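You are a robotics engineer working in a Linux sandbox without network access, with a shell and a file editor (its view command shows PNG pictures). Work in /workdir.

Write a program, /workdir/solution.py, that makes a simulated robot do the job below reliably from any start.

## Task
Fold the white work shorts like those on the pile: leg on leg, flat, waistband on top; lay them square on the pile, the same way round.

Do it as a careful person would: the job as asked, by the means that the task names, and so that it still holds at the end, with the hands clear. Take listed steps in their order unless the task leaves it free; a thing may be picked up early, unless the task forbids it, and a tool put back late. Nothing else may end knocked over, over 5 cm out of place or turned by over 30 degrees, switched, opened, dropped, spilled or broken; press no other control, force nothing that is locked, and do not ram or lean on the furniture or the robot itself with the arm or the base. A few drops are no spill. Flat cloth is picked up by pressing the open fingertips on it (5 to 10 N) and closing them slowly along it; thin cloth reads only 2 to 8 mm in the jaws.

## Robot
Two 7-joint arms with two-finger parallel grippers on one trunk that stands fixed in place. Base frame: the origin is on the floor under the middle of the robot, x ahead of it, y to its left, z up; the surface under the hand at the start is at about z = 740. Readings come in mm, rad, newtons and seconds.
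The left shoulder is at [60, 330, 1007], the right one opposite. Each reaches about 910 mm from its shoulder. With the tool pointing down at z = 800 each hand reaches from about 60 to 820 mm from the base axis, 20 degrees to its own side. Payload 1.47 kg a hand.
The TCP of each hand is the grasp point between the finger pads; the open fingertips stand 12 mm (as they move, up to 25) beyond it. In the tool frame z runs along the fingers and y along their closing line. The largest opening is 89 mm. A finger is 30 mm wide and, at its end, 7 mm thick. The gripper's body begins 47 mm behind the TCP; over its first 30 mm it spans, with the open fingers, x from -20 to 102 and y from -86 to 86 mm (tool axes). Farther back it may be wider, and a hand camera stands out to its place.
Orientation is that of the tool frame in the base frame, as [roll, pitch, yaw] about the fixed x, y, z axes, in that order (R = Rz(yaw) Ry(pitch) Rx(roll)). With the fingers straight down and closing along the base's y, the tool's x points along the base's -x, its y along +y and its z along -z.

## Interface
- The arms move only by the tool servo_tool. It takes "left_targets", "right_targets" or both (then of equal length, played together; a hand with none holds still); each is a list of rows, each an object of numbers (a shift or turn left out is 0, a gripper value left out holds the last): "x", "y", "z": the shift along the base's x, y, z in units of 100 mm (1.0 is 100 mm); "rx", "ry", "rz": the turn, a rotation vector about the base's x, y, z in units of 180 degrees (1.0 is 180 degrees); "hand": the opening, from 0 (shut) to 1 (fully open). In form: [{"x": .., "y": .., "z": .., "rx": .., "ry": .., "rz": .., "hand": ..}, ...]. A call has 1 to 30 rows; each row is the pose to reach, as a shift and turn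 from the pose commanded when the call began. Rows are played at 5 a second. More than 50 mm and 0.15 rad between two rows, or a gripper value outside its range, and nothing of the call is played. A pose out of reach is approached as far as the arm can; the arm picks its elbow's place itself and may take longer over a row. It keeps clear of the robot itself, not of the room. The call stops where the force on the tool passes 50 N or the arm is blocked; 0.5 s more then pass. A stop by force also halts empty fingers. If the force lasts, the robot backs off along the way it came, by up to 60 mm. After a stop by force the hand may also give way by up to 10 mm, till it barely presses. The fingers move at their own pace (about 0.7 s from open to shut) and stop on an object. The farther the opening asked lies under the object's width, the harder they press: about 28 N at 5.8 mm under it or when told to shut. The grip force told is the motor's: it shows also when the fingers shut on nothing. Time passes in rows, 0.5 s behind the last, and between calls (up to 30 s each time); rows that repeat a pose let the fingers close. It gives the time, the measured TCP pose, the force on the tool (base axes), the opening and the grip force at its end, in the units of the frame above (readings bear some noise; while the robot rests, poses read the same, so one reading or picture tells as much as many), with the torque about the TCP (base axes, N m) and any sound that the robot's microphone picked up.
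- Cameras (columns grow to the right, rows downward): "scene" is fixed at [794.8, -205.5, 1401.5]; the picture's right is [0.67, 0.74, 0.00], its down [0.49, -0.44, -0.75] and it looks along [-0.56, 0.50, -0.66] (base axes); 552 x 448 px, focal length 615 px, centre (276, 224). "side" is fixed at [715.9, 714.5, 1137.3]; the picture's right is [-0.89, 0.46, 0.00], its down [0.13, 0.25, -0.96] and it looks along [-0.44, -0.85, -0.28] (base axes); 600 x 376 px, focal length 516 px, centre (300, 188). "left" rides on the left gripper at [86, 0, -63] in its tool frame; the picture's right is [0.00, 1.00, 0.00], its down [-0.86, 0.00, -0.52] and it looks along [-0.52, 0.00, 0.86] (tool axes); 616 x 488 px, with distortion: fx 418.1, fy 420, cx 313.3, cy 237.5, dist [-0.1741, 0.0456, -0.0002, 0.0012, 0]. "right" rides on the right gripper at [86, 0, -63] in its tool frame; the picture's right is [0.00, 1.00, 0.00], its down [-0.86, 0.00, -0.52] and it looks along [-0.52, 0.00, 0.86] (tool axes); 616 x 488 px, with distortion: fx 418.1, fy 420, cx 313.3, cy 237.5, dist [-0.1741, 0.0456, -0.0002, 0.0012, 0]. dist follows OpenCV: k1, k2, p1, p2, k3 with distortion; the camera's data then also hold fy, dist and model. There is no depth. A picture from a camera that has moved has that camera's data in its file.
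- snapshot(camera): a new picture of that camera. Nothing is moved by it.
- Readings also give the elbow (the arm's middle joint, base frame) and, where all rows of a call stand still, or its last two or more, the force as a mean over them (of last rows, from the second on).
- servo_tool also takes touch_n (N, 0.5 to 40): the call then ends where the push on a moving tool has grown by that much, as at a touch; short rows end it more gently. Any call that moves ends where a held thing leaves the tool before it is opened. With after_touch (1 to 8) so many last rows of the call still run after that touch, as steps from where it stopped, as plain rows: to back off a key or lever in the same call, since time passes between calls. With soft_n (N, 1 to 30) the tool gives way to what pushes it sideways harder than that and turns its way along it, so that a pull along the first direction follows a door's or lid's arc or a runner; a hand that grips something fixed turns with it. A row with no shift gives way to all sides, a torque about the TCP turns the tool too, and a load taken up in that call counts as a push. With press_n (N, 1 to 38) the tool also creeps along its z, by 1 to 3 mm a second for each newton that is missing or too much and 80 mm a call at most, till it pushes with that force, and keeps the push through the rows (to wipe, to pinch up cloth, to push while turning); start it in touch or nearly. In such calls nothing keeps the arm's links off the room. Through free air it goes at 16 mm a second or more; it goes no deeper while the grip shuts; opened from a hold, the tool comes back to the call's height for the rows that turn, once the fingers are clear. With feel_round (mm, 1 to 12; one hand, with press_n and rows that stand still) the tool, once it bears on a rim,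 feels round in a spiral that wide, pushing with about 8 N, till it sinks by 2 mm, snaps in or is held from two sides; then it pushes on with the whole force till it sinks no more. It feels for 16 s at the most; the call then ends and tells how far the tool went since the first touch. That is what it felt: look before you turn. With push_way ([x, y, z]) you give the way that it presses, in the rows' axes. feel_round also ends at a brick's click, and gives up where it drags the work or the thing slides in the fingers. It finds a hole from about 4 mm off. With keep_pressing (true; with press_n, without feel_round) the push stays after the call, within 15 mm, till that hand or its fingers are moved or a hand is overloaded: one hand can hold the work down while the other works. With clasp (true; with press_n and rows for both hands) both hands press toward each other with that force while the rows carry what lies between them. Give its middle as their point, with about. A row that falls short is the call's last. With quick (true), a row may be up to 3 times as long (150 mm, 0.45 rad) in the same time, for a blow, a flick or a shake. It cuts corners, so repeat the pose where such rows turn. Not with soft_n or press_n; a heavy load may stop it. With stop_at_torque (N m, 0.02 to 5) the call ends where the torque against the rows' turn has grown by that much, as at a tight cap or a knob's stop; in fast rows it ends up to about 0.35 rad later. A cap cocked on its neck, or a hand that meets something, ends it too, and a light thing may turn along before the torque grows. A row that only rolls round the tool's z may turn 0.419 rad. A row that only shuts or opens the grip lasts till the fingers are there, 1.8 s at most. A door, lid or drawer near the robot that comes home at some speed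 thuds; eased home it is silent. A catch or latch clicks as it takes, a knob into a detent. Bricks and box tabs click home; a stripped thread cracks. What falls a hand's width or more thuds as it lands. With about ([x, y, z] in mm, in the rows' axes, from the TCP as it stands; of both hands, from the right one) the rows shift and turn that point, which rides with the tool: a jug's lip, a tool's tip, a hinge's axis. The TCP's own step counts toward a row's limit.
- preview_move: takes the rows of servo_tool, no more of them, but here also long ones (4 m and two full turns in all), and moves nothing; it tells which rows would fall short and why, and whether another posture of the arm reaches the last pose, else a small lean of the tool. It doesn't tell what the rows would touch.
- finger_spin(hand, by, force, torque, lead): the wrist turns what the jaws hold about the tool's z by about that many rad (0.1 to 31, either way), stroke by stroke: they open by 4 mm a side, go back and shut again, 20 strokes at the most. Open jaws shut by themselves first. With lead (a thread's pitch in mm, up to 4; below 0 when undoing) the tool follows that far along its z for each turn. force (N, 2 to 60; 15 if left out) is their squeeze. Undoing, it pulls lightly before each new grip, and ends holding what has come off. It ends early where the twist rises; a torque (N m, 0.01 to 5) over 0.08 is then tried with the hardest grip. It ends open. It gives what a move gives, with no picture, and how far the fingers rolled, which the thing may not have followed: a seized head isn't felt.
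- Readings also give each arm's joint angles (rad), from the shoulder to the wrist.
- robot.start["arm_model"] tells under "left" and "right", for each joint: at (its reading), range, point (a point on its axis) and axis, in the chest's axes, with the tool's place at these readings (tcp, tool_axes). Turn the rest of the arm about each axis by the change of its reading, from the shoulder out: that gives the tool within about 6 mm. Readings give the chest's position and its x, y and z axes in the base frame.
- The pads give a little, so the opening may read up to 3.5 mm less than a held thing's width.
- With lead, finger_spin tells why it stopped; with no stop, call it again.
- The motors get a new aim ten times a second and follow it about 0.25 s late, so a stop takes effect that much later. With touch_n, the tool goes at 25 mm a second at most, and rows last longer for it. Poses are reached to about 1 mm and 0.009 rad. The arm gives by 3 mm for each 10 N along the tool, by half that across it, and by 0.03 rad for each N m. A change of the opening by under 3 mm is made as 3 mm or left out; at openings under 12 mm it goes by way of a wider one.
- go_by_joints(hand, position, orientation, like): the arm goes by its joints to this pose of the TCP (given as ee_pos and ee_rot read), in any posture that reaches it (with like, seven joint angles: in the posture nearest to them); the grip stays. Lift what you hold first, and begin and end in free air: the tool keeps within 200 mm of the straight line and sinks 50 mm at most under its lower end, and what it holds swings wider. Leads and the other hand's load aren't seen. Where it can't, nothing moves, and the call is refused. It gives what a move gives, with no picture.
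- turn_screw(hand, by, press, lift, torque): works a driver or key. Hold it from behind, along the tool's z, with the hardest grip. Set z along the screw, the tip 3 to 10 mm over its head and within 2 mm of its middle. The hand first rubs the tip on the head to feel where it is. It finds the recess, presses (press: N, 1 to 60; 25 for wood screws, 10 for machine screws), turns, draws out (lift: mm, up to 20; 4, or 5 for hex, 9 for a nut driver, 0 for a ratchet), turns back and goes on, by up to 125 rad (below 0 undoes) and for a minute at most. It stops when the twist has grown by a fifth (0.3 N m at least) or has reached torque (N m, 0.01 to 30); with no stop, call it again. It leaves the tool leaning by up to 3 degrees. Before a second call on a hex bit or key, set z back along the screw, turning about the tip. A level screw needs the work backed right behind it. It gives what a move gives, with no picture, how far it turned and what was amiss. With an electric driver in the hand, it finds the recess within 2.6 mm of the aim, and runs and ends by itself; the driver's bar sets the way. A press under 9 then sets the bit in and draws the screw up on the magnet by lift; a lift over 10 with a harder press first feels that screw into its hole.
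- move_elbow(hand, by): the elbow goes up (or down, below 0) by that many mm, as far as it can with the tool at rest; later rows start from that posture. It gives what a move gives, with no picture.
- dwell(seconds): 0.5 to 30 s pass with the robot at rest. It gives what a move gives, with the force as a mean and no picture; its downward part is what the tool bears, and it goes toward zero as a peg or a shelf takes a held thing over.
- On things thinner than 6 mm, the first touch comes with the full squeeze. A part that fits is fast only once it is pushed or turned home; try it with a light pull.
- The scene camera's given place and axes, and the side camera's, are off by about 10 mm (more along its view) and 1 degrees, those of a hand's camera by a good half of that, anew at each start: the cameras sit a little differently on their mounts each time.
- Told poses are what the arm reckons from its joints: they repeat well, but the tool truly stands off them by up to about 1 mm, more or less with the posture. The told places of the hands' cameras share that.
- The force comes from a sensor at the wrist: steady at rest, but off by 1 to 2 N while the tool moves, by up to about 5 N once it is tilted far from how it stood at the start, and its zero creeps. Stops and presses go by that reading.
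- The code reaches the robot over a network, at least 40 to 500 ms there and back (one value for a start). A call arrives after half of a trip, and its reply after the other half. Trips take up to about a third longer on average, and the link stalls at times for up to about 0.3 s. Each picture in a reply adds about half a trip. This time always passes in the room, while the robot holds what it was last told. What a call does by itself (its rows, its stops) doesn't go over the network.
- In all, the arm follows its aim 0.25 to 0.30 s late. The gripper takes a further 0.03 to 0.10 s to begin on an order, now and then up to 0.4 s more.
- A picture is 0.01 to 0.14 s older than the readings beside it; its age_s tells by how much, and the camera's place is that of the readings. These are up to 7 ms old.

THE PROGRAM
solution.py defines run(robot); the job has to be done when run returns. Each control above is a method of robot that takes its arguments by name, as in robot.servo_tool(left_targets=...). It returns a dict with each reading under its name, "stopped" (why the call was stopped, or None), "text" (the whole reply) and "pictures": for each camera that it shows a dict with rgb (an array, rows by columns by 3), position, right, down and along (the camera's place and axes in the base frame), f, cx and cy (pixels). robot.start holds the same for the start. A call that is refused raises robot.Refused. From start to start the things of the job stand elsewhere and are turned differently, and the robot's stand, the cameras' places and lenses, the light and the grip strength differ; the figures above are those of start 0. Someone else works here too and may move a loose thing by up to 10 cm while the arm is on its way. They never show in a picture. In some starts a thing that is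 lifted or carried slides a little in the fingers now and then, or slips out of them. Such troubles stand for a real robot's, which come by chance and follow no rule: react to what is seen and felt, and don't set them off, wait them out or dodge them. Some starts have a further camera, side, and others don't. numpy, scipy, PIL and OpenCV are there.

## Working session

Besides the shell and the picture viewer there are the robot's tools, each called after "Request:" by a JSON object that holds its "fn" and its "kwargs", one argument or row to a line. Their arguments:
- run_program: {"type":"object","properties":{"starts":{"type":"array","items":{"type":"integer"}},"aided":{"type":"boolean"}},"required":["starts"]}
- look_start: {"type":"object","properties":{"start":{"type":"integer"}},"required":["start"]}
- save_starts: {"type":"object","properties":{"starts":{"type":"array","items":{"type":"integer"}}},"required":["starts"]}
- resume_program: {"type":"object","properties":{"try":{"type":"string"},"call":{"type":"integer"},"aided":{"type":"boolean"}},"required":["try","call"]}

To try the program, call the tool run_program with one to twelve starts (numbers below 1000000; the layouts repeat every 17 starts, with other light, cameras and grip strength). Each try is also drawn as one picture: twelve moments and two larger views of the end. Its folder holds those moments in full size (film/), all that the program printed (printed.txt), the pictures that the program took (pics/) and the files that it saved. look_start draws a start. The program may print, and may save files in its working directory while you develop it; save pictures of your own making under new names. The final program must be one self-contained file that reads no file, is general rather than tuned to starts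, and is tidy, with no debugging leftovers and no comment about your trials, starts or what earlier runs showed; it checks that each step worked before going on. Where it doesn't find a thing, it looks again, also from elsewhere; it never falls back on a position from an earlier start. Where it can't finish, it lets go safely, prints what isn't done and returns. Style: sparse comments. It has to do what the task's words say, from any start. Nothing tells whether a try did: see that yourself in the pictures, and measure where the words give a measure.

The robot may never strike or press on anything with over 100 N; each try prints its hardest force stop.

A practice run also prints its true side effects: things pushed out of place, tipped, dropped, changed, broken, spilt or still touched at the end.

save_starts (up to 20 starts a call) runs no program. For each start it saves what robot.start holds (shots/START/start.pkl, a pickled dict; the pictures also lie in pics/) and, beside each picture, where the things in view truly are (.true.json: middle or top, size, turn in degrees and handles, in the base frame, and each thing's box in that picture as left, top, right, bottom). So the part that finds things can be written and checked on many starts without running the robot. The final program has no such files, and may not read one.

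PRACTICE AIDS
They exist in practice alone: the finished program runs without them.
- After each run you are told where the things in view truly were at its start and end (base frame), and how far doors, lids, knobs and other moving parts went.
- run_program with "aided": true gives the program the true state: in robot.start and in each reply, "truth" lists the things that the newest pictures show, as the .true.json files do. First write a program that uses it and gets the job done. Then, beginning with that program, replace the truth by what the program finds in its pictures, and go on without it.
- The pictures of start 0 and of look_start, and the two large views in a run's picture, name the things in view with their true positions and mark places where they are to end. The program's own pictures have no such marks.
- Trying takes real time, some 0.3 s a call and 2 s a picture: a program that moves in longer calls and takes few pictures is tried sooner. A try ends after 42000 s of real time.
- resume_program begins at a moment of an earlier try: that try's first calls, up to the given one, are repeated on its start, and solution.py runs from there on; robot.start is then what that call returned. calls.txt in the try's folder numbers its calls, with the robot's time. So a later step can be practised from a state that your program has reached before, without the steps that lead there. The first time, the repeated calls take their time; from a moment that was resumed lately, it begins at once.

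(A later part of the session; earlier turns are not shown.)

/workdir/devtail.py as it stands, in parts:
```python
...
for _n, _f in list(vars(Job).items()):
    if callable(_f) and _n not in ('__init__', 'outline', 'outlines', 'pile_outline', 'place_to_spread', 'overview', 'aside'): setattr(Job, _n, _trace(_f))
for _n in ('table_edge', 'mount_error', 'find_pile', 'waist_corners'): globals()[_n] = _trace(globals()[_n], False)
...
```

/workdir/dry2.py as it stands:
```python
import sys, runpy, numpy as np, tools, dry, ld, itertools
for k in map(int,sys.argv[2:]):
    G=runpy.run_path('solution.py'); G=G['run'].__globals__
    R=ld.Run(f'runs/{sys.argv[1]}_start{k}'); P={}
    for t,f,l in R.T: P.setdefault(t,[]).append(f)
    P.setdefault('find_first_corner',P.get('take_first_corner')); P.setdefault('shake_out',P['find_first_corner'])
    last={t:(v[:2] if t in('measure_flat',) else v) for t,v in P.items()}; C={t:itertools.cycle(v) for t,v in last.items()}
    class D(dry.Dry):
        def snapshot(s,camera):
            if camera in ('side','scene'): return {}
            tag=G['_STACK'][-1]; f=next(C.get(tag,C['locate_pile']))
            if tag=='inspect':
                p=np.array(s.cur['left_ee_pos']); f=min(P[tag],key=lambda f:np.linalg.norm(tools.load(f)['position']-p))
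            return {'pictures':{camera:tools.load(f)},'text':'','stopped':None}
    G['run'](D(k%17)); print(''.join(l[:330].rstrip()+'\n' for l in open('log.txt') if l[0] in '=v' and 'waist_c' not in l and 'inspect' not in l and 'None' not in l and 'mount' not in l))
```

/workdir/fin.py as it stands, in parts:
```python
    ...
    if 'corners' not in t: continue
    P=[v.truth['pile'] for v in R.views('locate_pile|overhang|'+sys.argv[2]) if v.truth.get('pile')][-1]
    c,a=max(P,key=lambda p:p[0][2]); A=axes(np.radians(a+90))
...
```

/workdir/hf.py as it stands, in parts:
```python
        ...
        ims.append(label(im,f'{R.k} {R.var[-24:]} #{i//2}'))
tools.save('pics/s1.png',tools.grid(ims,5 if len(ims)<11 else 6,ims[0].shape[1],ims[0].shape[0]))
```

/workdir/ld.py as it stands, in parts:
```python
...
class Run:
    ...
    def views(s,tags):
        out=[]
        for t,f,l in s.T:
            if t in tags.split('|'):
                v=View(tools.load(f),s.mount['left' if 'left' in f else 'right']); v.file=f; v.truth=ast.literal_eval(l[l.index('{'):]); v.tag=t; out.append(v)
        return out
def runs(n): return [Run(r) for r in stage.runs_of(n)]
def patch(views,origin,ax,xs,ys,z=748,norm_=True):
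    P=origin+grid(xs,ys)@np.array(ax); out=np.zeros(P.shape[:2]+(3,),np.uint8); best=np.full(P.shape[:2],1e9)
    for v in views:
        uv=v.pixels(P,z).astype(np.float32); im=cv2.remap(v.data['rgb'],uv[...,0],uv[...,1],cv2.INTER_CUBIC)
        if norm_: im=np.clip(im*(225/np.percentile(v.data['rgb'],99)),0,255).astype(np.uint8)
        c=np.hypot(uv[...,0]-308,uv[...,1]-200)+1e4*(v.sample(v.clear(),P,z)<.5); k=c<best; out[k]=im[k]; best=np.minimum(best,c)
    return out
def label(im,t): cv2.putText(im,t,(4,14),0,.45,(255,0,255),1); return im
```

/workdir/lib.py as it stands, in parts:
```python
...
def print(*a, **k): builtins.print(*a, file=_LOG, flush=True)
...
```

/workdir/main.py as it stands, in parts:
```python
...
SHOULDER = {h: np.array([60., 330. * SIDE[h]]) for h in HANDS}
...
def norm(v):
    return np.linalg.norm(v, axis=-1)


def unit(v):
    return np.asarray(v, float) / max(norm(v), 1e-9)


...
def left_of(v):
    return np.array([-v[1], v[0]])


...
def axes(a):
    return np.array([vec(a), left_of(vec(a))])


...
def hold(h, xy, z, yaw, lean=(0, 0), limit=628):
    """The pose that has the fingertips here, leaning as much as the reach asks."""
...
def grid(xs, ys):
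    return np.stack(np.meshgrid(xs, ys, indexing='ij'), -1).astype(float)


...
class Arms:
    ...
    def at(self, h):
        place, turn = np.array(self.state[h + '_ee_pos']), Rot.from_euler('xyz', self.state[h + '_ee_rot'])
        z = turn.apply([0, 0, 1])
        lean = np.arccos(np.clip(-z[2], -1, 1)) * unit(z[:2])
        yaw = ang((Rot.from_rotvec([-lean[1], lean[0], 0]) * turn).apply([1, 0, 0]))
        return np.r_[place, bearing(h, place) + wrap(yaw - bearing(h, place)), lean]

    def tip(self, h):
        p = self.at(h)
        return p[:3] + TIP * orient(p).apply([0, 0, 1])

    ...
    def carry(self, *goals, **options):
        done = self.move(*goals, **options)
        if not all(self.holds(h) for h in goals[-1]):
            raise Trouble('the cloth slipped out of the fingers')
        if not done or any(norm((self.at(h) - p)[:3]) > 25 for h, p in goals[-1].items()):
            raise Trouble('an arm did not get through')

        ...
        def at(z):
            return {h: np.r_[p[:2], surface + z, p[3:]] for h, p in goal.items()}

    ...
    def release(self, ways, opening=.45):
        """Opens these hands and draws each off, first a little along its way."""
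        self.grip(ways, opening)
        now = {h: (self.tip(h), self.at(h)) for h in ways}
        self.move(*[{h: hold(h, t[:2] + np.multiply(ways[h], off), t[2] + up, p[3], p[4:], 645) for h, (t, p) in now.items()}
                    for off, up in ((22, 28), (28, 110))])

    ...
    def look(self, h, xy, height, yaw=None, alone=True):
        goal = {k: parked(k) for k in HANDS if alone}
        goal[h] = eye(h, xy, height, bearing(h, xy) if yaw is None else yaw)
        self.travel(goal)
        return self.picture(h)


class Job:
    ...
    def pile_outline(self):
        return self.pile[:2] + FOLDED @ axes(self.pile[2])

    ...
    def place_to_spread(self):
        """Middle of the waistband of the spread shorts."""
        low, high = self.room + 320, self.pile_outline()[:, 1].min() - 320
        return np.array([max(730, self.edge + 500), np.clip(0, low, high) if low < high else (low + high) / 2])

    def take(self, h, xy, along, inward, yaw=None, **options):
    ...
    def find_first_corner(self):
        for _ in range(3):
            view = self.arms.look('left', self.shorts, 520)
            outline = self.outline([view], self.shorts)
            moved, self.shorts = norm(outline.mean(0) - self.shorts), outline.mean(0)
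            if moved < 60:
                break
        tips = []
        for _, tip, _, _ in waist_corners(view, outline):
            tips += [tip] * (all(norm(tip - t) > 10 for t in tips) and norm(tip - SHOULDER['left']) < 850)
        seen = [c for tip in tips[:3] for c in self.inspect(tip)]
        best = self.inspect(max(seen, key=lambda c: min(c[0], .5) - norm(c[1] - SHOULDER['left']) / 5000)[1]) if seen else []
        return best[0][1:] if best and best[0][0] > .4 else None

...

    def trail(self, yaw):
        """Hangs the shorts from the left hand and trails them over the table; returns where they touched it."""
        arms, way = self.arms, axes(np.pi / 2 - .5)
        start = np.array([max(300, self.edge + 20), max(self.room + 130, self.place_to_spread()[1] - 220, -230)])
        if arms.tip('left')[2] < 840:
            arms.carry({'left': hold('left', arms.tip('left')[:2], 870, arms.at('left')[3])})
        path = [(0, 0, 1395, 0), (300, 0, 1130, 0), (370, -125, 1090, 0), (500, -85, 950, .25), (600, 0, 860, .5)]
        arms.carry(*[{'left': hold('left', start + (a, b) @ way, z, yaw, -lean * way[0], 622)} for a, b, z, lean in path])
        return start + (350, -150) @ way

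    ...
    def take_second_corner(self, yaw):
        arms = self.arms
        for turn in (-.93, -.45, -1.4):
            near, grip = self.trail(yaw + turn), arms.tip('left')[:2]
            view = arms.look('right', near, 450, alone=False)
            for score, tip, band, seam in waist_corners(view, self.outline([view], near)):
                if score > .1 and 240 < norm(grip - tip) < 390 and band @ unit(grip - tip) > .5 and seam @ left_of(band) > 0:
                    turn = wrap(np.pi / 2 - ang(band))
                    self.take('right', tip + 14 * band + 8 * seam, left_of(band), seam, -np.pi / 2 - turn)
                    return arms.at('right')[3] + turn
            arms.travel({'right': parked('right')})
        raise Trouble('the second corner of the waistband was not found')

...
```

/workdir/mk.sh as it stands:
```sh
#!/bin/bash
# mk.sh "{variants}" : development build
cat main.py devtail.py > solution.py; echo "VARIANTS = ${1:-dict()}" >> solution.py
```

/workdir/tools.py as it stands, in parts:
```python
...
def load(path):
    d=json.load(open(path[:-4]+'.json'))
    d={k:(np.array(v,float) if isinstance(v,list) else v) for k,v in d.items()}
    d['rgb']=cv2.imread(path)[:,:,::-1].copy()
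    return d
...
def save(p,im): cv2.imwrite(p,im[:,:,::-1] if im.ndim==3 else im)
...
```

```bash
cd /workdir && python - <<'E'
s=open('main.py').read()
def cut(a,b,new):
    global s
    i=s.index(a); j=s.index(b,i) if b else len(s)
    s=s[:i]+new+s[j:]
s=s.replace("""            tips += [tip] * (all(norm(tip - t) > 10 for t in tips) and norm(tip - SHOULDER['left']) < 850)
""","""            if all(norm(tip - t) > 10 for t in tips) and norm(tip - SHOULDER['left']) < 850:
                tips.append(tip)
""")
cut("    def trail(self, yaw):","            view = arms.look('right', near, 450",'''    def place_to_hang(self):
        return np.array([max(300, self.edge + 20), max(self.room + 130, self.place_to_spread()[1] - 220, -230)])

    def trail(self, path, way, yaw):
        """Hangs the shorts from the left hand and trails them over the table, by (ahead, aside, z, lean)."""
        arms, start = self.arms, self.place_to_hang()
        if arms.tip('left')[2] < 840:
            arms.carry({'left': hold('left', arms.tip('left')[:2], 870, arms.at('left')[3])})
        arms.carry(*[{'left': hold('left', start + (a, b) @ way, z, yaw, -lean * way[0], 622)}
                     for a, b, z, lean in [(0, 0, 1395, 0)] + path])

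    def shake_out(self):
        """Trails the shorts by their most outlying tip, which brings other corners to light."""
        arms, start = self.arms, self.place_to_hang()
        outline = self.outline([arms.look('left', self.shorts, 600)], self.shorts)
        score = norm(outline - (outline.mean(0) if self.held_at is None else self.held_at))
        i = np.argmax(score - 3 * np.maximum(norm(outline - SHOULDER['left']) - 800, 0))
        inward = left_of(unit(outline[(i + 25) % len(outline)] - outline[i - 25]))
        self.take('left', outline[i] + 5 * inward, inward, inward)
        way = axes(np.arcsin(np.clip((self.pile_outline()[:, 1].min() - 60 - start[1]) / 620, .5, .88)))
        self.trail([(300, 0, 1080, 0), (620, 0, 780, 0)], way, .3)
        self.shorts, self.held_at = start + 280 * way[0], arms.tip('left')[:2]
        arms.release({'left': way[0]})

    def take_second_corner(self, yaw):
        """Trails the shorts so that the far end of the waistband lies free, and takes it."""
        arms, way = self.arms, axes(np.pi / 2 - .5)
        for turn in (-.93, -.45, -1.4):
            self.trail([(300, 0, 1130, 0), (370, -125, 1090, 0), (500, -85, 950, .25), (600, 0, 860, .5)], way, yaw + turn)
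            near, grip = self.place_to_hang() + (350, -150) @ way, arms.tip('left')[:2]
''')
open('main.py','w').write(s)
d=open('devtail.py').read()
d=d.replace("'place_to_spread', 'overview', 'aside')","'place_to_spread', 'place_to_hang', 'overview', 'aside')")
open('devtail.py','w').write(d)
E
./mk.sh "dict(REVERSE=[True,False],END_LEAN=[0.,.8,.8])"; python dry2.py 009 0 16 2>&1| cut -c1-200; python - <<'E'
import runpy,dry,ld,tools,numpy as np
G=runpy.run_path('solution.py')['run'].__globals__; R=ld.Run('runs/009_start11'); f=[f for t,f,l in R.T if t=='take_first_corner'][0]
class D(dry.Dry):
    def snapshot(s,camera): return {'pictures':{camera:tools.load(f)},'text':'','stopped':None}
j=G['Job'](G['_Robot'](D(11))); j.edge=294; j.pile=R.job.pile; j.room=-589; j.shorts=np.array([581.,-80]); j.shake_out()
print(''.join(l.split(' q[')[0][:140]+'\n' for l in open('log.txt') if l[0].isdigit()))
E
```

```text
overhang [ 4.80576638  1.23411192 20.76156876  5.88916391]
variant REVERSE False
variant END_LEAN 0.0
= table_edge 190.0
= table_edge 194.0
= find_pile [[503.28, 547.69, 0.07], 0.99]
= find_pile [[515.33, 133.28, -0.39], 0.3]
= find_pile [[503.21, 548.27, 0.07], 1.0]
= find_first_corner [[590.41, 146.85], [-0.81, -0.59], [-0.52, 0.86]]
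= take_first_corner 1.57
= take_second_corner -1.57
= lay_flat {left: [730.0, 229.82], right: [730.0, -174.18]}
= measure_flat {waist: {left: [729.75, 210.83], right: [727.64, -163.29]}, frame: [[1.0, -0.01], [0.01, 1.0]], top: [728.7, 23.77], hem: {left: [275.79, 292.42], right: [270.82, -253.46]}, lack: {left
= spread {waist: {left: [729.75, 210.83], right: [727.64, -163.29]}, frame: [[1.0, -0.01], [0.01, 1.0]], top: [728.7, 23.77], hem: {left: [275.79, 292.42], right: [270.82, -253.46]}, lack: {left: -4.6
= fold_leg_on_leg [492.91, -114.9]
= measure_half [[478.78, 29.4], [469.47, -252.0]]
= find_pile [[502.7, 548.15, 0.08], 0.99]
= overhang [4.81, 1.23, 20.76, 5.89]
= overhang [4.81, 1.23, 20.76, 5.89]
= fold [4.81, 1.23, 20.76, 5.89]
= work [4.81, 1.23, 20.76, 5.89]

Starting over: the pile is out of reach
Starting over: the shorts were not found
Starting over: the shorts were not found
Not done: the shorts could not be folded.
variant REVERSE True
variant END_LEAN 0.8
= table_edge 298.0
= table_edge 296.0
= find_pile [[536.28, 701.77, 0.27], 0.92]
= find_pile [[647.16, 162.64, -0.39], 0.28]
= find_pile [[533.45, 703.86, 0.28], 0.99]
= find_first_corner [[724.64, 185.48], [-0.8, -0.6], [-0.52, 0.85]]
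= take_first_corner 1.57
= take_second_corner -1.57
= lay_flat {left: [796.0, 334.24], right: [796.0, -69.76]}
= measure_flat {waist: {left: [803.75, 317.18], right: [797.06, -66.19]}, frame: [[1.0, -0.02], [0.02, 1.0]], top: [800.41, 125.5], hem: {left: [339.6, 379.17], right: [329.78, -153.59]}, lack: {left:
= spread {waist: {left: [803.75, 317.18], right: [797.06, -66.19]}, frame: [[1.0, -0.02], [0.02, 1.0]], top: [800.41, 125.5], hem: {left: [339.6, 379.17], right: [329.78, -153.59]}, lack: {left: -2.49
= fold_leg_on_leg [563.0, -10.38]
= measure_half [[550.76, 130.56], [542.93, -149.0]]
= find_pile [[532.22, 703.22, 0.28], 0.96]
= find_pile [[533.45, 703.86, 0.28], 0.99]
= find_pile [[532.22, 703.22, 0.28], 0.96]
= TROUBLE lay_on_pile the pile is out of reach
= TROUBLE fold the pile is out of reach
= TROUBLE locate_shorts the shorts were not found
= TROUBLE locate_shorts the shorts were not found
= TROUBLE work the shorts could not be folded

1 shake_out servo t 2.8 real 0 | l [525, -36, 1249] [-0.67, 0.3, -0.24] F0.0 w89
3 shake_out/take servo t 4.6 real 0 | l [604, -72, 892] [-0.36, -0.0, 0.0] F0.0 w48.95
4 shake_out/take servo t 6.0 real 0 | l [604, -72, 786] [-0.36, -0.0, 0.0] F0.0 w48.95
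5 shake_out/take servo t 8.4 real 0 | l [604, -72, 750] [-0.36, -0.0, 0.0] F0.0 w48.95
6 shake_out/take servo t 9.4 real 0 | l [604, -72, 750] [-0.36, -0.0, 0.0] F0.0 w3
7 shake_out/trail servo t 11.0 real 0 | l [604, -72, 892] [-0.36, -0.0, 0.0] F0.0 w3
8 shake_out/trail servo t 17.8 real 0 | l [720, 41, 921] [0.3, 0.31, -0.11] F0.0 w3
9 shake_out/trail servo t 19.4 real 0 | l [825, 111, 800] [0.3, 0.43, -0.12] F0.0 w3
10 shake_out servo t 20.4 real 0 | l [825, 111, 800] [0.3, 0.43, -0.12] F0.0 w40.050000000000004
11 shake_out servo t 21.8 real 0 | l [848, 126, 910] [0.3, 0.43, -0.12] F0.0 w40.050000000000004
```

Request:
{"fn": "run_program", "kwargs": {
  "starts": [17,18,19,20,21,22,25,26,27,28,32,33],
  "aided": true
}}

```text
start 17: the program ran to its end; ended at 171 s after 110 calls; force stops 0; side effects: none; picture: runs/010_start17/film.png
truly, at the start (base frame, mm): white work shorts middle [481.0, 145.0, 773.0], its own corners (two of the hem, then the upper outer ends) [[438.0, 168.0, 741.0], [410.0, 54.0, 741.0], [511.0, 10.0, 745.0], [578.0, 145.0, 743.0]], the middle of its top edge [480.0, 66.0, 741.0], 19% lying open; folded white work shorts middle [506.0, 550.0, 764.0], turned -86.0 degrees; folded white work shorts middle [499.0, 550.0, 748.0], turned -88.0 degrees; guide rod middle [430.0, -420.0, 772.0], turned -90.0 degrees; press roller middle [370.0, -420.0, 772.0], turned -90.0 degrees
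truly, at the end (base frame, mm): white work shorts middle [490.0, 566.0, 782.0], its own corners (two of the hem, then the upper outer ends) [[532.0, 422.0, 776.0], [559.0, 407.0, 792.0], [649.0, 545.0, 771.0], [640.0, 528.0, 790.0]], the middle of its top edge [627.0, 713.0, 794.0], 31% lying open; press roller middle [370.0, -420.0, 772.0], turned -90.0 degrees; guide rod middle [430.0, -420.0, 772.0], turned -90.0 degrees; ribbed paste roller middle [300.0, -420.0, 772.0], turned -90.0 degrees; roll spindle middle [490.0, -427.0, 772.0], turned -90.0 degrees; roller rest middle [395.0, -420.0, 758.0], turned -90.0 degrees; folded white work shorts middle [506.0, 550.0, 764.0], turned -86.0 degrees; folded white work shorts middle [499.0, 550.0, 748.0], turned -88.0 degrees; paster frame middle [425.0, -670.0, 791.0], turned -90.0 degrees
overhang [9.60677971 2.94488736 9.29148523 2.87937855]

start 18: the program ran to its end; ended at 212 s after 124 calls; force stops 0; side effects: none; picture: runs/010_start18/film.png
truly, at the start (base frame, mm): white work shorts middle [505.0, 107.0, 773.0], its own corners (two of the hem, then the upper outer ends) [[456.0, 110.0, 741.0], [478.0, -5.0, 741.0], [588.0, -4.0, 745.0], [593.0, 147.0, 743.0]], the middle of its top edge [537.0, 34.0, 741.0], 19% lying open
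truly, at the end (base frame, mm): white work shorts middle [486.0, 537.0, 782.0], its own corners (two of the hem, then the upper outer ends) [[584.0, 416.0, 774.0], [609.0, 430.0, 783.0], [642.0, 572.0, 765.0], [649.0, 539.0, 790.0]], the middle of its top edge [581.0, 707.0, 797.0], 33% lying open; press roller middle [370.0, -470.0, 772.0], turned -90.0 degrees; guide rod middle [430.0, -470.0, 772.0], turned -90.0 degrees; ribbed paste roller middle [300.0, -470.0, 772.0], turned -90.0 degrees; roller rest middle [395.0, -470.0, 758.0], turned -90.0 degrees; roll spindle middle [490.0, -477.0, 772.0], turned -90.0 degrees; folded white work shorts middle [504.0, 520.0, 764.0], turned -68.0 degrees
truly, parts that move: left window turns from 0 (shut) to 40 (open) degrees: 0 at the start, 0 to 0 on the way, 0 at the end
overhang [-0.95580951  8.54836362 40.46254346 11.27142332]

start 19: the program ran to its end; ended at 184 s after 113 calls; force stops 0; side effects: none; picture: runs/010_start19/film.png
truly, at the start (base frame, mm): white work shorts middle [531.0, 196.0, 773.0], its own corners (two of the hem, then the upper outer ends) [[482.0, 198.0, 741.0], [507.0, 83.0, 741.0], [617.0, 87.0, 745.0], [618.0, 238.0, 743.0]], the middle of its top edge [564.0, 124.0, 741.0], 19% lying open; folded white work shorts middle [509.0, 604.0, 764.0], turned -110.0 degrees; folded white work shorts middle [514.0, 618.0, 748.0], turned -113.0 degrees; ribbed paste roller middle [350.0, -420.0, 772.0], turned -90.0 degrees; press roller middle [420.0, -420.0, 772.0], turned -90.0 degrees
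truly, at the end (base frame, mm): white work shorts middle [505.0, 623.0, 782.0], its own corners (two of the hem, then the upper outer ends) [[484.0, 486.0, 777.0], [526.0, 453.0, 777.0], [649.0, 546.0, 772.0], [636.0, 538.0, 791.0]], the middle of its top edge [685.0, 714.0, 792.0], 32% lying open; ribbed paste roller middle [350.0, -420.0, 772.0], turned -90.0 degrees; press roller middle [420.0, -420.0, 772.0], turned -90.0 degrees; guide rod middle [480.0, -420.0, 772.0], turned -90.0 degrees; roller rest middle [445.0, -420.0, 758.0], turned -90.0 degrees; roll spindle middle [540.0, -427.0, 772.0], turned -90.0 degrees; folded white work shorts middle [510.0, 590.0, 764.0], turned -108.0 degrees
overhang [16.40644967 11.07313248 10.23175324  6.84004488]

start 20: the program ran to its end; ended at 174 s after 107 calls; force stops 0; side effects: none; picture: runs/010_start20/film.png
truly, at the start (base frame, mm): white work shorts middle [542.0, -174.0, 773.0], its own corners (two of the hem, then the upper outer ends) [[498.0, -155.0, 741.0], [480.0, -271.0, 741.0], [585.0, -306.0, 745.0], [639.0, -165.0, 743.0]], the middle of its top edge [549.0, -253.0, 741.0], 19% lying open
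truly, at the end (base frame, mm): white work shorts middle [565.0, 334.0, 782.0], its own corners (two of the hem, then the upper outer ends) [[585.0, 181.0, 779.0], [612.0, 173.0, 783.0], [722.0, 297.0, 764.0], [706.0, 265.0, 791.0]], the middle of its top edge [723.0, 440.0, 792.0], 31% lying open; ribbed paste roller middle [350.0, -670.0, 772.0], turned -90.0 degrees; press roller middle [420.0, -670.0, 772.0], turned -90.0 degrees
overhang [15.96429121 21.7925623   7.29166701 -3.22900016]

start 21: the program ran to its end; ended at 180 s after 99 calls; force stops 0; side effects: none; picture: runs/010_start21/film.png
truly, at the start (base frame, mm): white work shorts middle [495.0, 57.0, 773.0], its own corners (two of the hem, then the upper outer ends) [[448.0, 65.0, 741.0], [458.0, -52.0, 741.0], [568.0, -62.0, 745.0], [587.0, 88.0, 743.0]], the middle of its top edge [520.0, -19.0, 741.0], 19% lying open; guide rod middle [430.0, -520.0, 772.0], turned -90.0 degrees
truly, at the end (base frame, mm): white work shorts middle [438.0, 515.0, 782.0], its own corners (two of the hem, then the upper outer ends) [[512.0, 396.0, 774.0], [535.0, 380.0, 776.0], [601.0, 510.0, 766.0], [584.0, 510.0, 798.0]], the middle of its top edge [545.0, 683.0, 789.0], 32% lying open; press roller middle [370.0, -520.0, 772.0], turned -90.0 degrees; guide rod middle [430.0, -520.0, 772.0], turned -90.0 degrees; ribbed paste roller middle [300.0, -520.0, 772.0], turned -90.0 degrees; folded white work shorts middle [447.0, 506.0, 764.0], turned -74.0 degrees; roller rest middle [395.0, -520.0, 758.0], turned -90.0 degrees; roll spindle middle [490.0, -527.0, 772.0], turned -90.0 degrees; folded white work shorts middle [438.0, 514.0, 748.0], turned -76.0 degrees
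overhang [18.47731156  0.30449366  4.16554736 11.64417891]

start 22: the program ran to its end; ended at 159 s after 88 calls; force stops 0; side effects: none; picture: runs/010_start22/film.png
truly, at the start (base frame, mm): white work shorts middle [510.0, 4.0, 773.0], its own corners (two of the hem, then the upper outer ends) [[464.0, 20.0, 741.0], [453.0, -97.0, 741.0], [559.0, -126.0, 745.0], [606.0, 17.0, 743.0]], the middle of its top edge [520.0, -75.0, 741.0], 19% lying open; folded white work shorts middle [464.0, 398.0, 764.0], turned -92.0 degrees; press roller middle [420.0, -570.0, 772.0], turned -90.0 degrees; ribbed paste roller middle [350.0, -570.0, 772.0], turned -90.0 degrees; guide rod middle [480.0, -570.0, 772.0], turned -90.0 degrees; folded white work shorts middle [456.0, 399.0, 748.0], turned -94.0 degrees; roller rest middle [445.0, -570.0, 758.0], turned -90.0 degrees
truly, at the end (base frame, mm): white work shorts middle [484.0, -62.0, 757.0], its own corners (two of the hem, then the upper outer ends) [[403.0, -280.0, 741.0], [700.0, 177.0, 742.0], [504.0, -9.0, 743.0], [351.0, -132.0, 747.0]], the middle of its top edge [436.0, -28.0, 742.0], 39% lying open; ribbed paste roller middle [350.0, -570.0, 772.0], turned -90.0 degrees; folded white work shorts middle [464.0, 398.0, 764.0], turned -92.0 degrees; press roller middle [420.0, -570.0, 772.0], turned -90.0 degrees; guide rod middle [480.0, -570.0, 772.0], turned -90.0 degrees; folded white work shorts middle [456.0, 399.0, 748.0], turned -94.0 degrees; roller rest middle [445.0, -570.0, 758.0], turned -90.0 degrees; roll spindle middle [540.0, -577.0, 772.0], turned -90.0 degrees
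Starting over: the cloth is out of reach
Not done: the shorts could not be folded.

start 25: the program ran to its end; ended at 234 s after 122 calls; force stops 0; side effects: none; picture: runs/010_start25/film.png
truly, at the start (base frame, mm): white work shorts middle [477.0, 183.0, 773.0], its own corners (two of the hem, then the upper outer ends) [[437.0, 211.0, 741.0], [396.0, 101.0, 741.0], [490.0, 44.0, 745.0], [573.0, 171.0, 743.0]], the middle of its top edge [466.0, 104.0, 741.0], 19% lying open; folded white work shorts middle [508.0, 662.0, 764.0], turned -70.0 degrees; folded white work shorts middle [496.0, 672.0, 748.0], turned -73.0 degrees
truly, at the end (base frame, mm): white work shorts middle [478.0, 660.0, 782.0], its own corners (two of the hem, then the upper outer ends) [[593.0, 546.0, 774.0], [619.0, 540.0, 773.0], [627.0, 723.0, 783.0], [622.0, 689.0, 796.0]], the middle of its top edge [541.0, 852.0, 790.0], 32% lying open; press roller middle [370.0, -320.0, 772.0], turned -90.0 degrees; guide rod middle [430.0, -320.0, 772.0], turned -90.0 degrees; roll spindle middle [490.0, -327.0, 772.0], turned -90.0 degrees; ribbed paste roller middle [300.0, -320.0, 772.0], turned -90.0 degrees; paster frame middle [425.0, -570.0, 791.0], turned -90.0 degrees; roller rest middle [395.0, -320.0, 758.0], turned -90.0 degrees
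overhang [-1.74030517 15.56881817 38.68492385 11.55534453]

start 26: the program ran to its end; ended at 185 s after 112 calls; force stops 0; side effects: none; picture: runs/010_start26/film.png
truly, at the start (base frame, mm): white work shorts middle [404.0, 52.0, 773.0], its own corners (two of the hem, then the upper outer ends) [[364.0, 80.0, 741.0], [322.0, -30.0, 741.0], [416.0, -87.0, 745.0], [500.0, 39.0, 743.0]], the middle of its top edge [393.0, -27.0, 741.0], 19% lying open
truly, at the end (base frame, mm): white work shorts middle [445.0, 511.0, 782.0], its own corners (two of the hem, then the upper outer ends) [[563.0, 379.0, 777.0], [573.0, 385.0, 783.0], [607.0, 557.0, 778.0], [592.0, 522.0, 786.0]], the middle of its top edge [526.0, 693.0, 800.0], 32% lying open; press roller middle [370.0, -520.0, 772.0], turned -90.0 degrees; guide rod middle [430.0, -520.0, 772.0], turned -90.0 degrees; ribbed paste roller middle [300.0, -520.0, 772.0], turned -90.0 degrees; folded white work shorts middle [468.0, 496.0, 764.0], turned -69.0 degrees; roller rest middle [395.0, -520.0, 758.0], turned -90.0 degrees; roll spindle middle [490.0, -527.0, 772.0], turned -90.0 degrees; folded white work shorts middle [455.0, 506.0, 748.0], turned -72.0 degrees
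overhang [14.87483192 17.6495763  12.52712506  5.47516972]

start 27: the program ran to its end; ended at 170 s after 99 calls; force stops 0; side effects: none; picture: runs/010_start27/film.png
truly, at the start (base frame, mm): white work shorts middle [539.0, 162.0, 773.0], its own corners (two of the hem, then the upper outer ends) [[491.0, 152.0, 741.0], [544.0, 47.0, 741.0], [650.0, 79.0, 745.0], [612.0, 225.0, 743.0]], the middle of its top edge [590.0, 101.0, 741.0], 19% lying open; folded white work shorts middle [517.0, 493.0, 764.0], turned -111.0 degrees; folded white work shorts middle [523.0, 508.0, 748.0], turned -114.0 degrees; guide rod middle [480.0, -420.0, 772.0], turned -90.0 degrees; press roller middle [420.0, -420.0, 772.0], turned -90.0 degrees
truly, at the end (base frame, mm): white work shorts middle [508.0, 509.0, 784.0], its own corners (two of the hem, then the upper outer ends) [[500.0, 354.0, 775.0], [533.0, 350.0, 776.0], [643.0, 415.0, 776.0], [626.0, 420.0, 799.0]], the middle of its top edge [695.0, 583.0, 783.0], 31% lying open; ribbed paste roller middle [350.0, -420.0, 772.0], turned -90.0 degrees; press roller middle [420.0, -420.0, 772.0], turned -90.0 degrees; guide rod middle [480.0, -420.0, 772.0], turned -90.0 degrees; roller rest middle [445.0, -420.0, 758.0], turned -90.0 degrees; roll spindle middle [540.0, -427.0, 772.0], turned -90.0 degrees; folded white work shorts middle [517.0, 493.0, 764.0], turned -111.0 degrees; folded white work shorts middle [523.0, 508.0, 748.0], turned -114.0 degrees
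truly, parts that move: left window turns from 0 (shut) to 40 (open) degrees: 0 at the start, 0 to 0 on the way, 0 at the end
overhang [13.44855191  2.41253243  5.33669653  0.54981253]

start 28: the program ran to its end; ended at 112 s after 67 calls; force stops 0; side effects: none; picture: runs/010_start28/film.png
truly, at the start (base frame, mm): white work shorts middle [568.0, -192.0, 773.0], its own corners (two of the hem, then the upper outer ends) [[520.0, -183.0, 741.0], [528.0, -300.0, 741.0], [637.0, -312.0, 745.0], [660.0, -163.0, 743.0]], the middle of its top edge [591.0, -268.0, 741.0], 19% lying open; folded white work shorts middle [637.0, 323.0, 764.0], turned -99.0 degrees; folded white work shorts middle [633.0, 332.0, 748.0], turned -102.0 degrees
truly, at the end (base frame, mm): white work shorts middle [581.0, -26.0, 755.0], its own corners (two of the hem, then the upper outer ends) [[735.0, 167.0, 742.0], [289.0, -121.0, 752.0], [553.0, -179.0, 744.0], [663.0, -5.0, 741.0]], the middle of its top edge [499.0, -42.0, 749.0], 40% lying open; lid middle [5.0, 688.0, 1070.0], turned -16.0 degrees
Starting over: the cloth is out of reach
Not done: the shorts could not be folded.

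start 32: the program ran to its end; ended at 195 s after 110 calls; force stops 0; side effects: none; picture: runs/010_start32/film.png
truly, at the start (base frame, mm): white work shorts middle [540.0, 253.0, 773.0], its own corners (two of the hem, then the upper outer ends) [[492.0, 245.0, 741.0], [541.0, 138.0, 741.0], [648.0, 166.0, 745.0], [616.0, 313.0, 743.0]], the middle of its top edge [589.0, 190.0, 741.0], 19% lying open; folded white work shorts middle [493.0, 601.0, 764.0], turned -90.0 degrees; folded white work shorts middle [485.0, 600.0, 748.0], turned -93.0 degrees
truly, at the end (base frame, mm): white work shorts middle [463.0, 617.0, 783.0], its own corners (two of the hem, then the upper outer ends) [[524.0, 467.0, 774.0], [572.0, 467.0, 779.0], [624.0, 621.0, 790.0], [610.0, 594.0, 795.0]], the middle of its top edge [589.0, 778.0, 784.0], 32% lying open; ribbed paste roller middle [350.0, -320.0, 772.0], turned -90.0 degrees; press roller middle [420.0, -320.0, 772.0], turned -90.0 degrees; guide rod middle [480.0, -320.0, 772.0], turned -90.0 degrees; paster frame middle [475.0, -570.0, 791.0], turned -90.0 degrees; roller rest middle [445.0, -320.0, 758.0], turned -90.0 degrees; roll spindle middle [540.0, -327.0, 772.0], turned -90.0 degrees; folded white work shorts middle [478.0, 591.0, 764.0], turned -84.0 degrees; folded white work shorts middle [471.0, 590.0, 748.0], turned -87.0 degrees
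overhang [ 0.69061409 20.99019088 37.61668762  3.60873548]

start 33: the program ran to its end; ended at 224 s after 112 calls; force stops 0; side effects: none; picture: runs/010_start33/film.png
truly, at the start (base frame, mm): white work shorts middle [616.0, 178.0, 773.0], its own corners (two of the hem, then the upper outer ends) [[572.0, 200.0, 741.0], [548.0, 85.0, 741.0], [651.0, 44.0, 745.0], [712.0, 182.0, 743.0]], the middle of its top edge [617.0, 99.0, 741.0], 19% lying open; folded white work shorts middle [535.0, 704.0, 764.0], turned -73.0 degrees; folded white work shorts middle [525.0, 712.0, 748.0], turned -75.0 degrees; ribbed paste roller middle [400.0, -320.0, 772.0], turned -90.0 degrees; press roller middle [470.0, -320.0, 772.0], turned -90.0 degrees; guide rod middle [530.0, -320.0, 772.0], turned -90.0 degrees; roller rest middle [495.0, -320.0, 758.0], turned -90.0 degrees
truly, at the end (base frame, mm): white work shorts middle [496.0, 703.0, 782.0], its own corners (two of the hem, then the upper outer ends) [[617.0, 591.0, 774.0], [638.0, 605.0, 788.0], [639.0, 754.0, 795.0], [647.0, 723.0, 794.0]], the middle of its top edge [565.0, 889.0, 791.0], 32% lying open; ribbed paste roller middle [400.0, -320.0, 772.0], turned -90.0 degrees; press roller middle [470.0, -320.0, 772.0], turned -90.0 degrees; guide rod middle [530.0, -320.0, 772.0], turned -90.0 degrees; paster frame middle [525.0, -570.0, 791.0], turned -90.0 degrees; roller rest middle [495.0, -320.0, 758.0], turned -90.0 degrees; roll spindle middle [590.0, -327.0, 772.0], turned -90.0 degrees
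overhang [-13.7297111   15.48868375  40.75325766  15.72010521]
```

```bash
cd /workdir && cat > ev.py <<'E'
import sys
from ld import *
# packet in the true frame of the pile's top pair; argv: run, which overhang looks (first|last|all)
ims=[]
for R in runs(sys.argv[1]):
    vs=R.views('overhang')
    if not vs: continue
    pick={'first':vs[:1],'last':vs[-1:],'all':vs}[sys.argv[2]]
    for v in pick:
        P=None
        for u in R.views('locate_pile|overhang'):
            if u.truth.get('pile'): P=u.truth['pile']
            if u.file==v.file: break
        c,a=max(P,key=lambda p:p[0][2]); A=axes(np.radians(a+90)); res=1.; S=210
        im=patch([v],np.array(c[:2]),A,np.arange(S-20,-S+20,-res),np.arange(S,-S,-res),788)
        px=lambda b,a:(int((S-b)/res),int((S-20-a)/res))
        for m,col in ((0,(0,255,0)),(15,(255,255,0)),(-25,(0,200,255))): cv2.rectangle(im,px(158.5+m,139+m),px(-158.5-m,-139-m),col,1)
        ims.append(label(im,f"{R.k}({R.k%17}) {R.var[-26:]} top {v.truth.get('top_z')}"))
tools.save('pics/s1.png',tools.grid(ims,4,ims[0].shape[1],ims[0].shape[0]))
E
python ev.py 010 first; python - <<'E'
from ld import *
for R in runs('010'):
    print(R.k,R.k%17,R.var,re.findall(r'= measure_flat .*lack: (.*?)\}',R.log),'\n   ',re.findall(r'= overhang (.*)',R.log),[v.truth.get('top_z') for v in R.views('overhang')])
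    if 'shove' in R.log:
        print('    pile',[(v.tag[:4],[(p[0][:2],p[1]) for p in v.truth['pile']]) for v in R.views('locate_pile|overhang')][1:])
E
```

```text
17 0 REVERSE False END_LEAN 0.8 ['{left: 9.46, right: 11.44', '{left: 7.73, right: 7.93'] 
    ['[10.0, 3.86, 8.03, 2.52]', '[9.61, 2.94, 9.29, 2.88]'] [809.0, 808.0]
18 1 REVERSE False END_LEAN 0.8 ['{left: 13.85, right: 19.86', '{left: 13.87, right: -3.35'] 
    ['[16.45, 4.47, 6.39, -3.25]', '[16.81, 4.54, 12.86, -3.57]', '[-0.96, 8.55, 40.46, 11.27]'] [816.0, 806.0, 806.0]
    pile [('loca', [([516.0, 533.0], -74.0), ([507.0, 541.0], -76.0)]), ('loca', [([527.0, 370.0], -71.0), ([516.0, 378.0], -74.0)]), ('over', []), ('over', []), ('over', [([504.0, 520.0], -68.0)])]
19 2 REVERSE True END_LEAN 0.0 ['{left: -2.63, right: -12.58'] 
    ['[11.18, 17.25, 5.79, -3.3]', '[11.05, 18.11, 11.4, -3.44]', '[16.41, 11.07, 10.23, 6.84]'] [813.0, 805.0, 805.0]
    pile [('loca', [([509.0, 604.0], -110.0), ([514.0, 618.0], -113.0)]), ('loca', [([495.0, 536.0], -107.0), ([497.0, 548.0], -109.0)]), ('over', [([495.0, 536.0], -107.0)]), ('over', []), ('over', [])]
20 3 REVERSE False END_LEAN 0.0 ['{left: 7.35, right: 32.07', '{left: 11.37, right: -7.06'] 
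    ['[15.13, 22.73, 4.94, -3.06]', '[15.96, 21.79, 7.29, -3.23]'] [816.0, 807.0]
21 4 REVERSE True END_LEAN 0.0 ['{left: -3.39, right: 0.28'] 
    ['[18.76, 1.51, 0.79, 11.94]', '[18.48, 0.3, 4.17, 11.64]'] [813.0, 805.0]
22 5 REVERSE True END_LEAN 0.8 ['{left: -5.06, right: 68.97', '{left: 58.46, right: 51.17'] 
    [] []
25 8 REVERSE False END_LEAN 0.8 ['{left: 3.65, right: 109.66', '{left: 2.9, right: 9.51'] 
    ['[19.33, 12.3, 3.16, 5.01]', '[19.13, 12.24, 7.86, 5.33]', '[-1.74, 15.57, 38.68, 11.56]'] [811.0, 807.0, 807.0]
    pile [('loca', [([508.0, 662.0], -70.0), ([496.0, 672.0], -73.0)]), ('loca', [([536.0, 360.0], -68.0), ([521.0, 371.0], -71.0)]), ('over', [([536.0, 360.0], -68.0)]), ('over', []), ('over', [([496.0, 648.0], -64.0)])]
26 9 REVERSE False END_LEAN 0.8 ['{left: 4.12, right: 1.97', '{left: 3.85, right: -10.05'] 
    ['[15.23, 17.04, 8.02, 5.05]', '[14.87, 17.65, 12.53, 5.48]'] [813.0, 806.0]
27 10 REVERSE True END_LEAN 0.8 ['{left: -2.6, right: 6.73'] 
    ['[13.67, 2.54, -1.12, -1.48]', '[13.45, 2.41, 5.34, 0.55]'] [824.0, 810.0]
28 11 REVERSE False END_LEAN 0.8 [] 
    [] []
32 15 REVERSE False END_LEAN 0.8 ['{left: -0.08, right: 3.19'] 
    ['[17.33, 17.95, 9.5, -1.78]', '[18.02, 18.48, 12.42, -2.7]', '[0.69, 20.99, 37.62, 3.61]'] [815.0, 808.0, 808.0]
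    pile [('loca', [([493.0, 601.0], -90.0), ([485.0, 600.0], -93.0)]), ('loca', [([469.0, 481.0], -87.0), ([462.0, 480.0], -90.0)]), ('over', []), ('over', []), ('over', [([478.0, 591.0], -84.0)])]
33 16 REVERSE False END_LEAN 0.8 ['{left: -2.0, right: -3.01'] 
    ['[9.8, 13.72, 4.45, -2.49]', '[9.9, 14.27, 7.33, -2.75]', '[-13.73, 15.49, 40.75, 15.72]'] [810.0, 800.0, 800.0]
    pile [('loca', [([535.0, 704.0], -73.0), ([525.0, 712.0], -75.0)]), ('loca', [([559.0, 357.0], -70.0), ([546.0, 368.0], -72.0)]), ('over', []), ('over', []), ('over', [([520.0, 684.0], -66.0)])]
```

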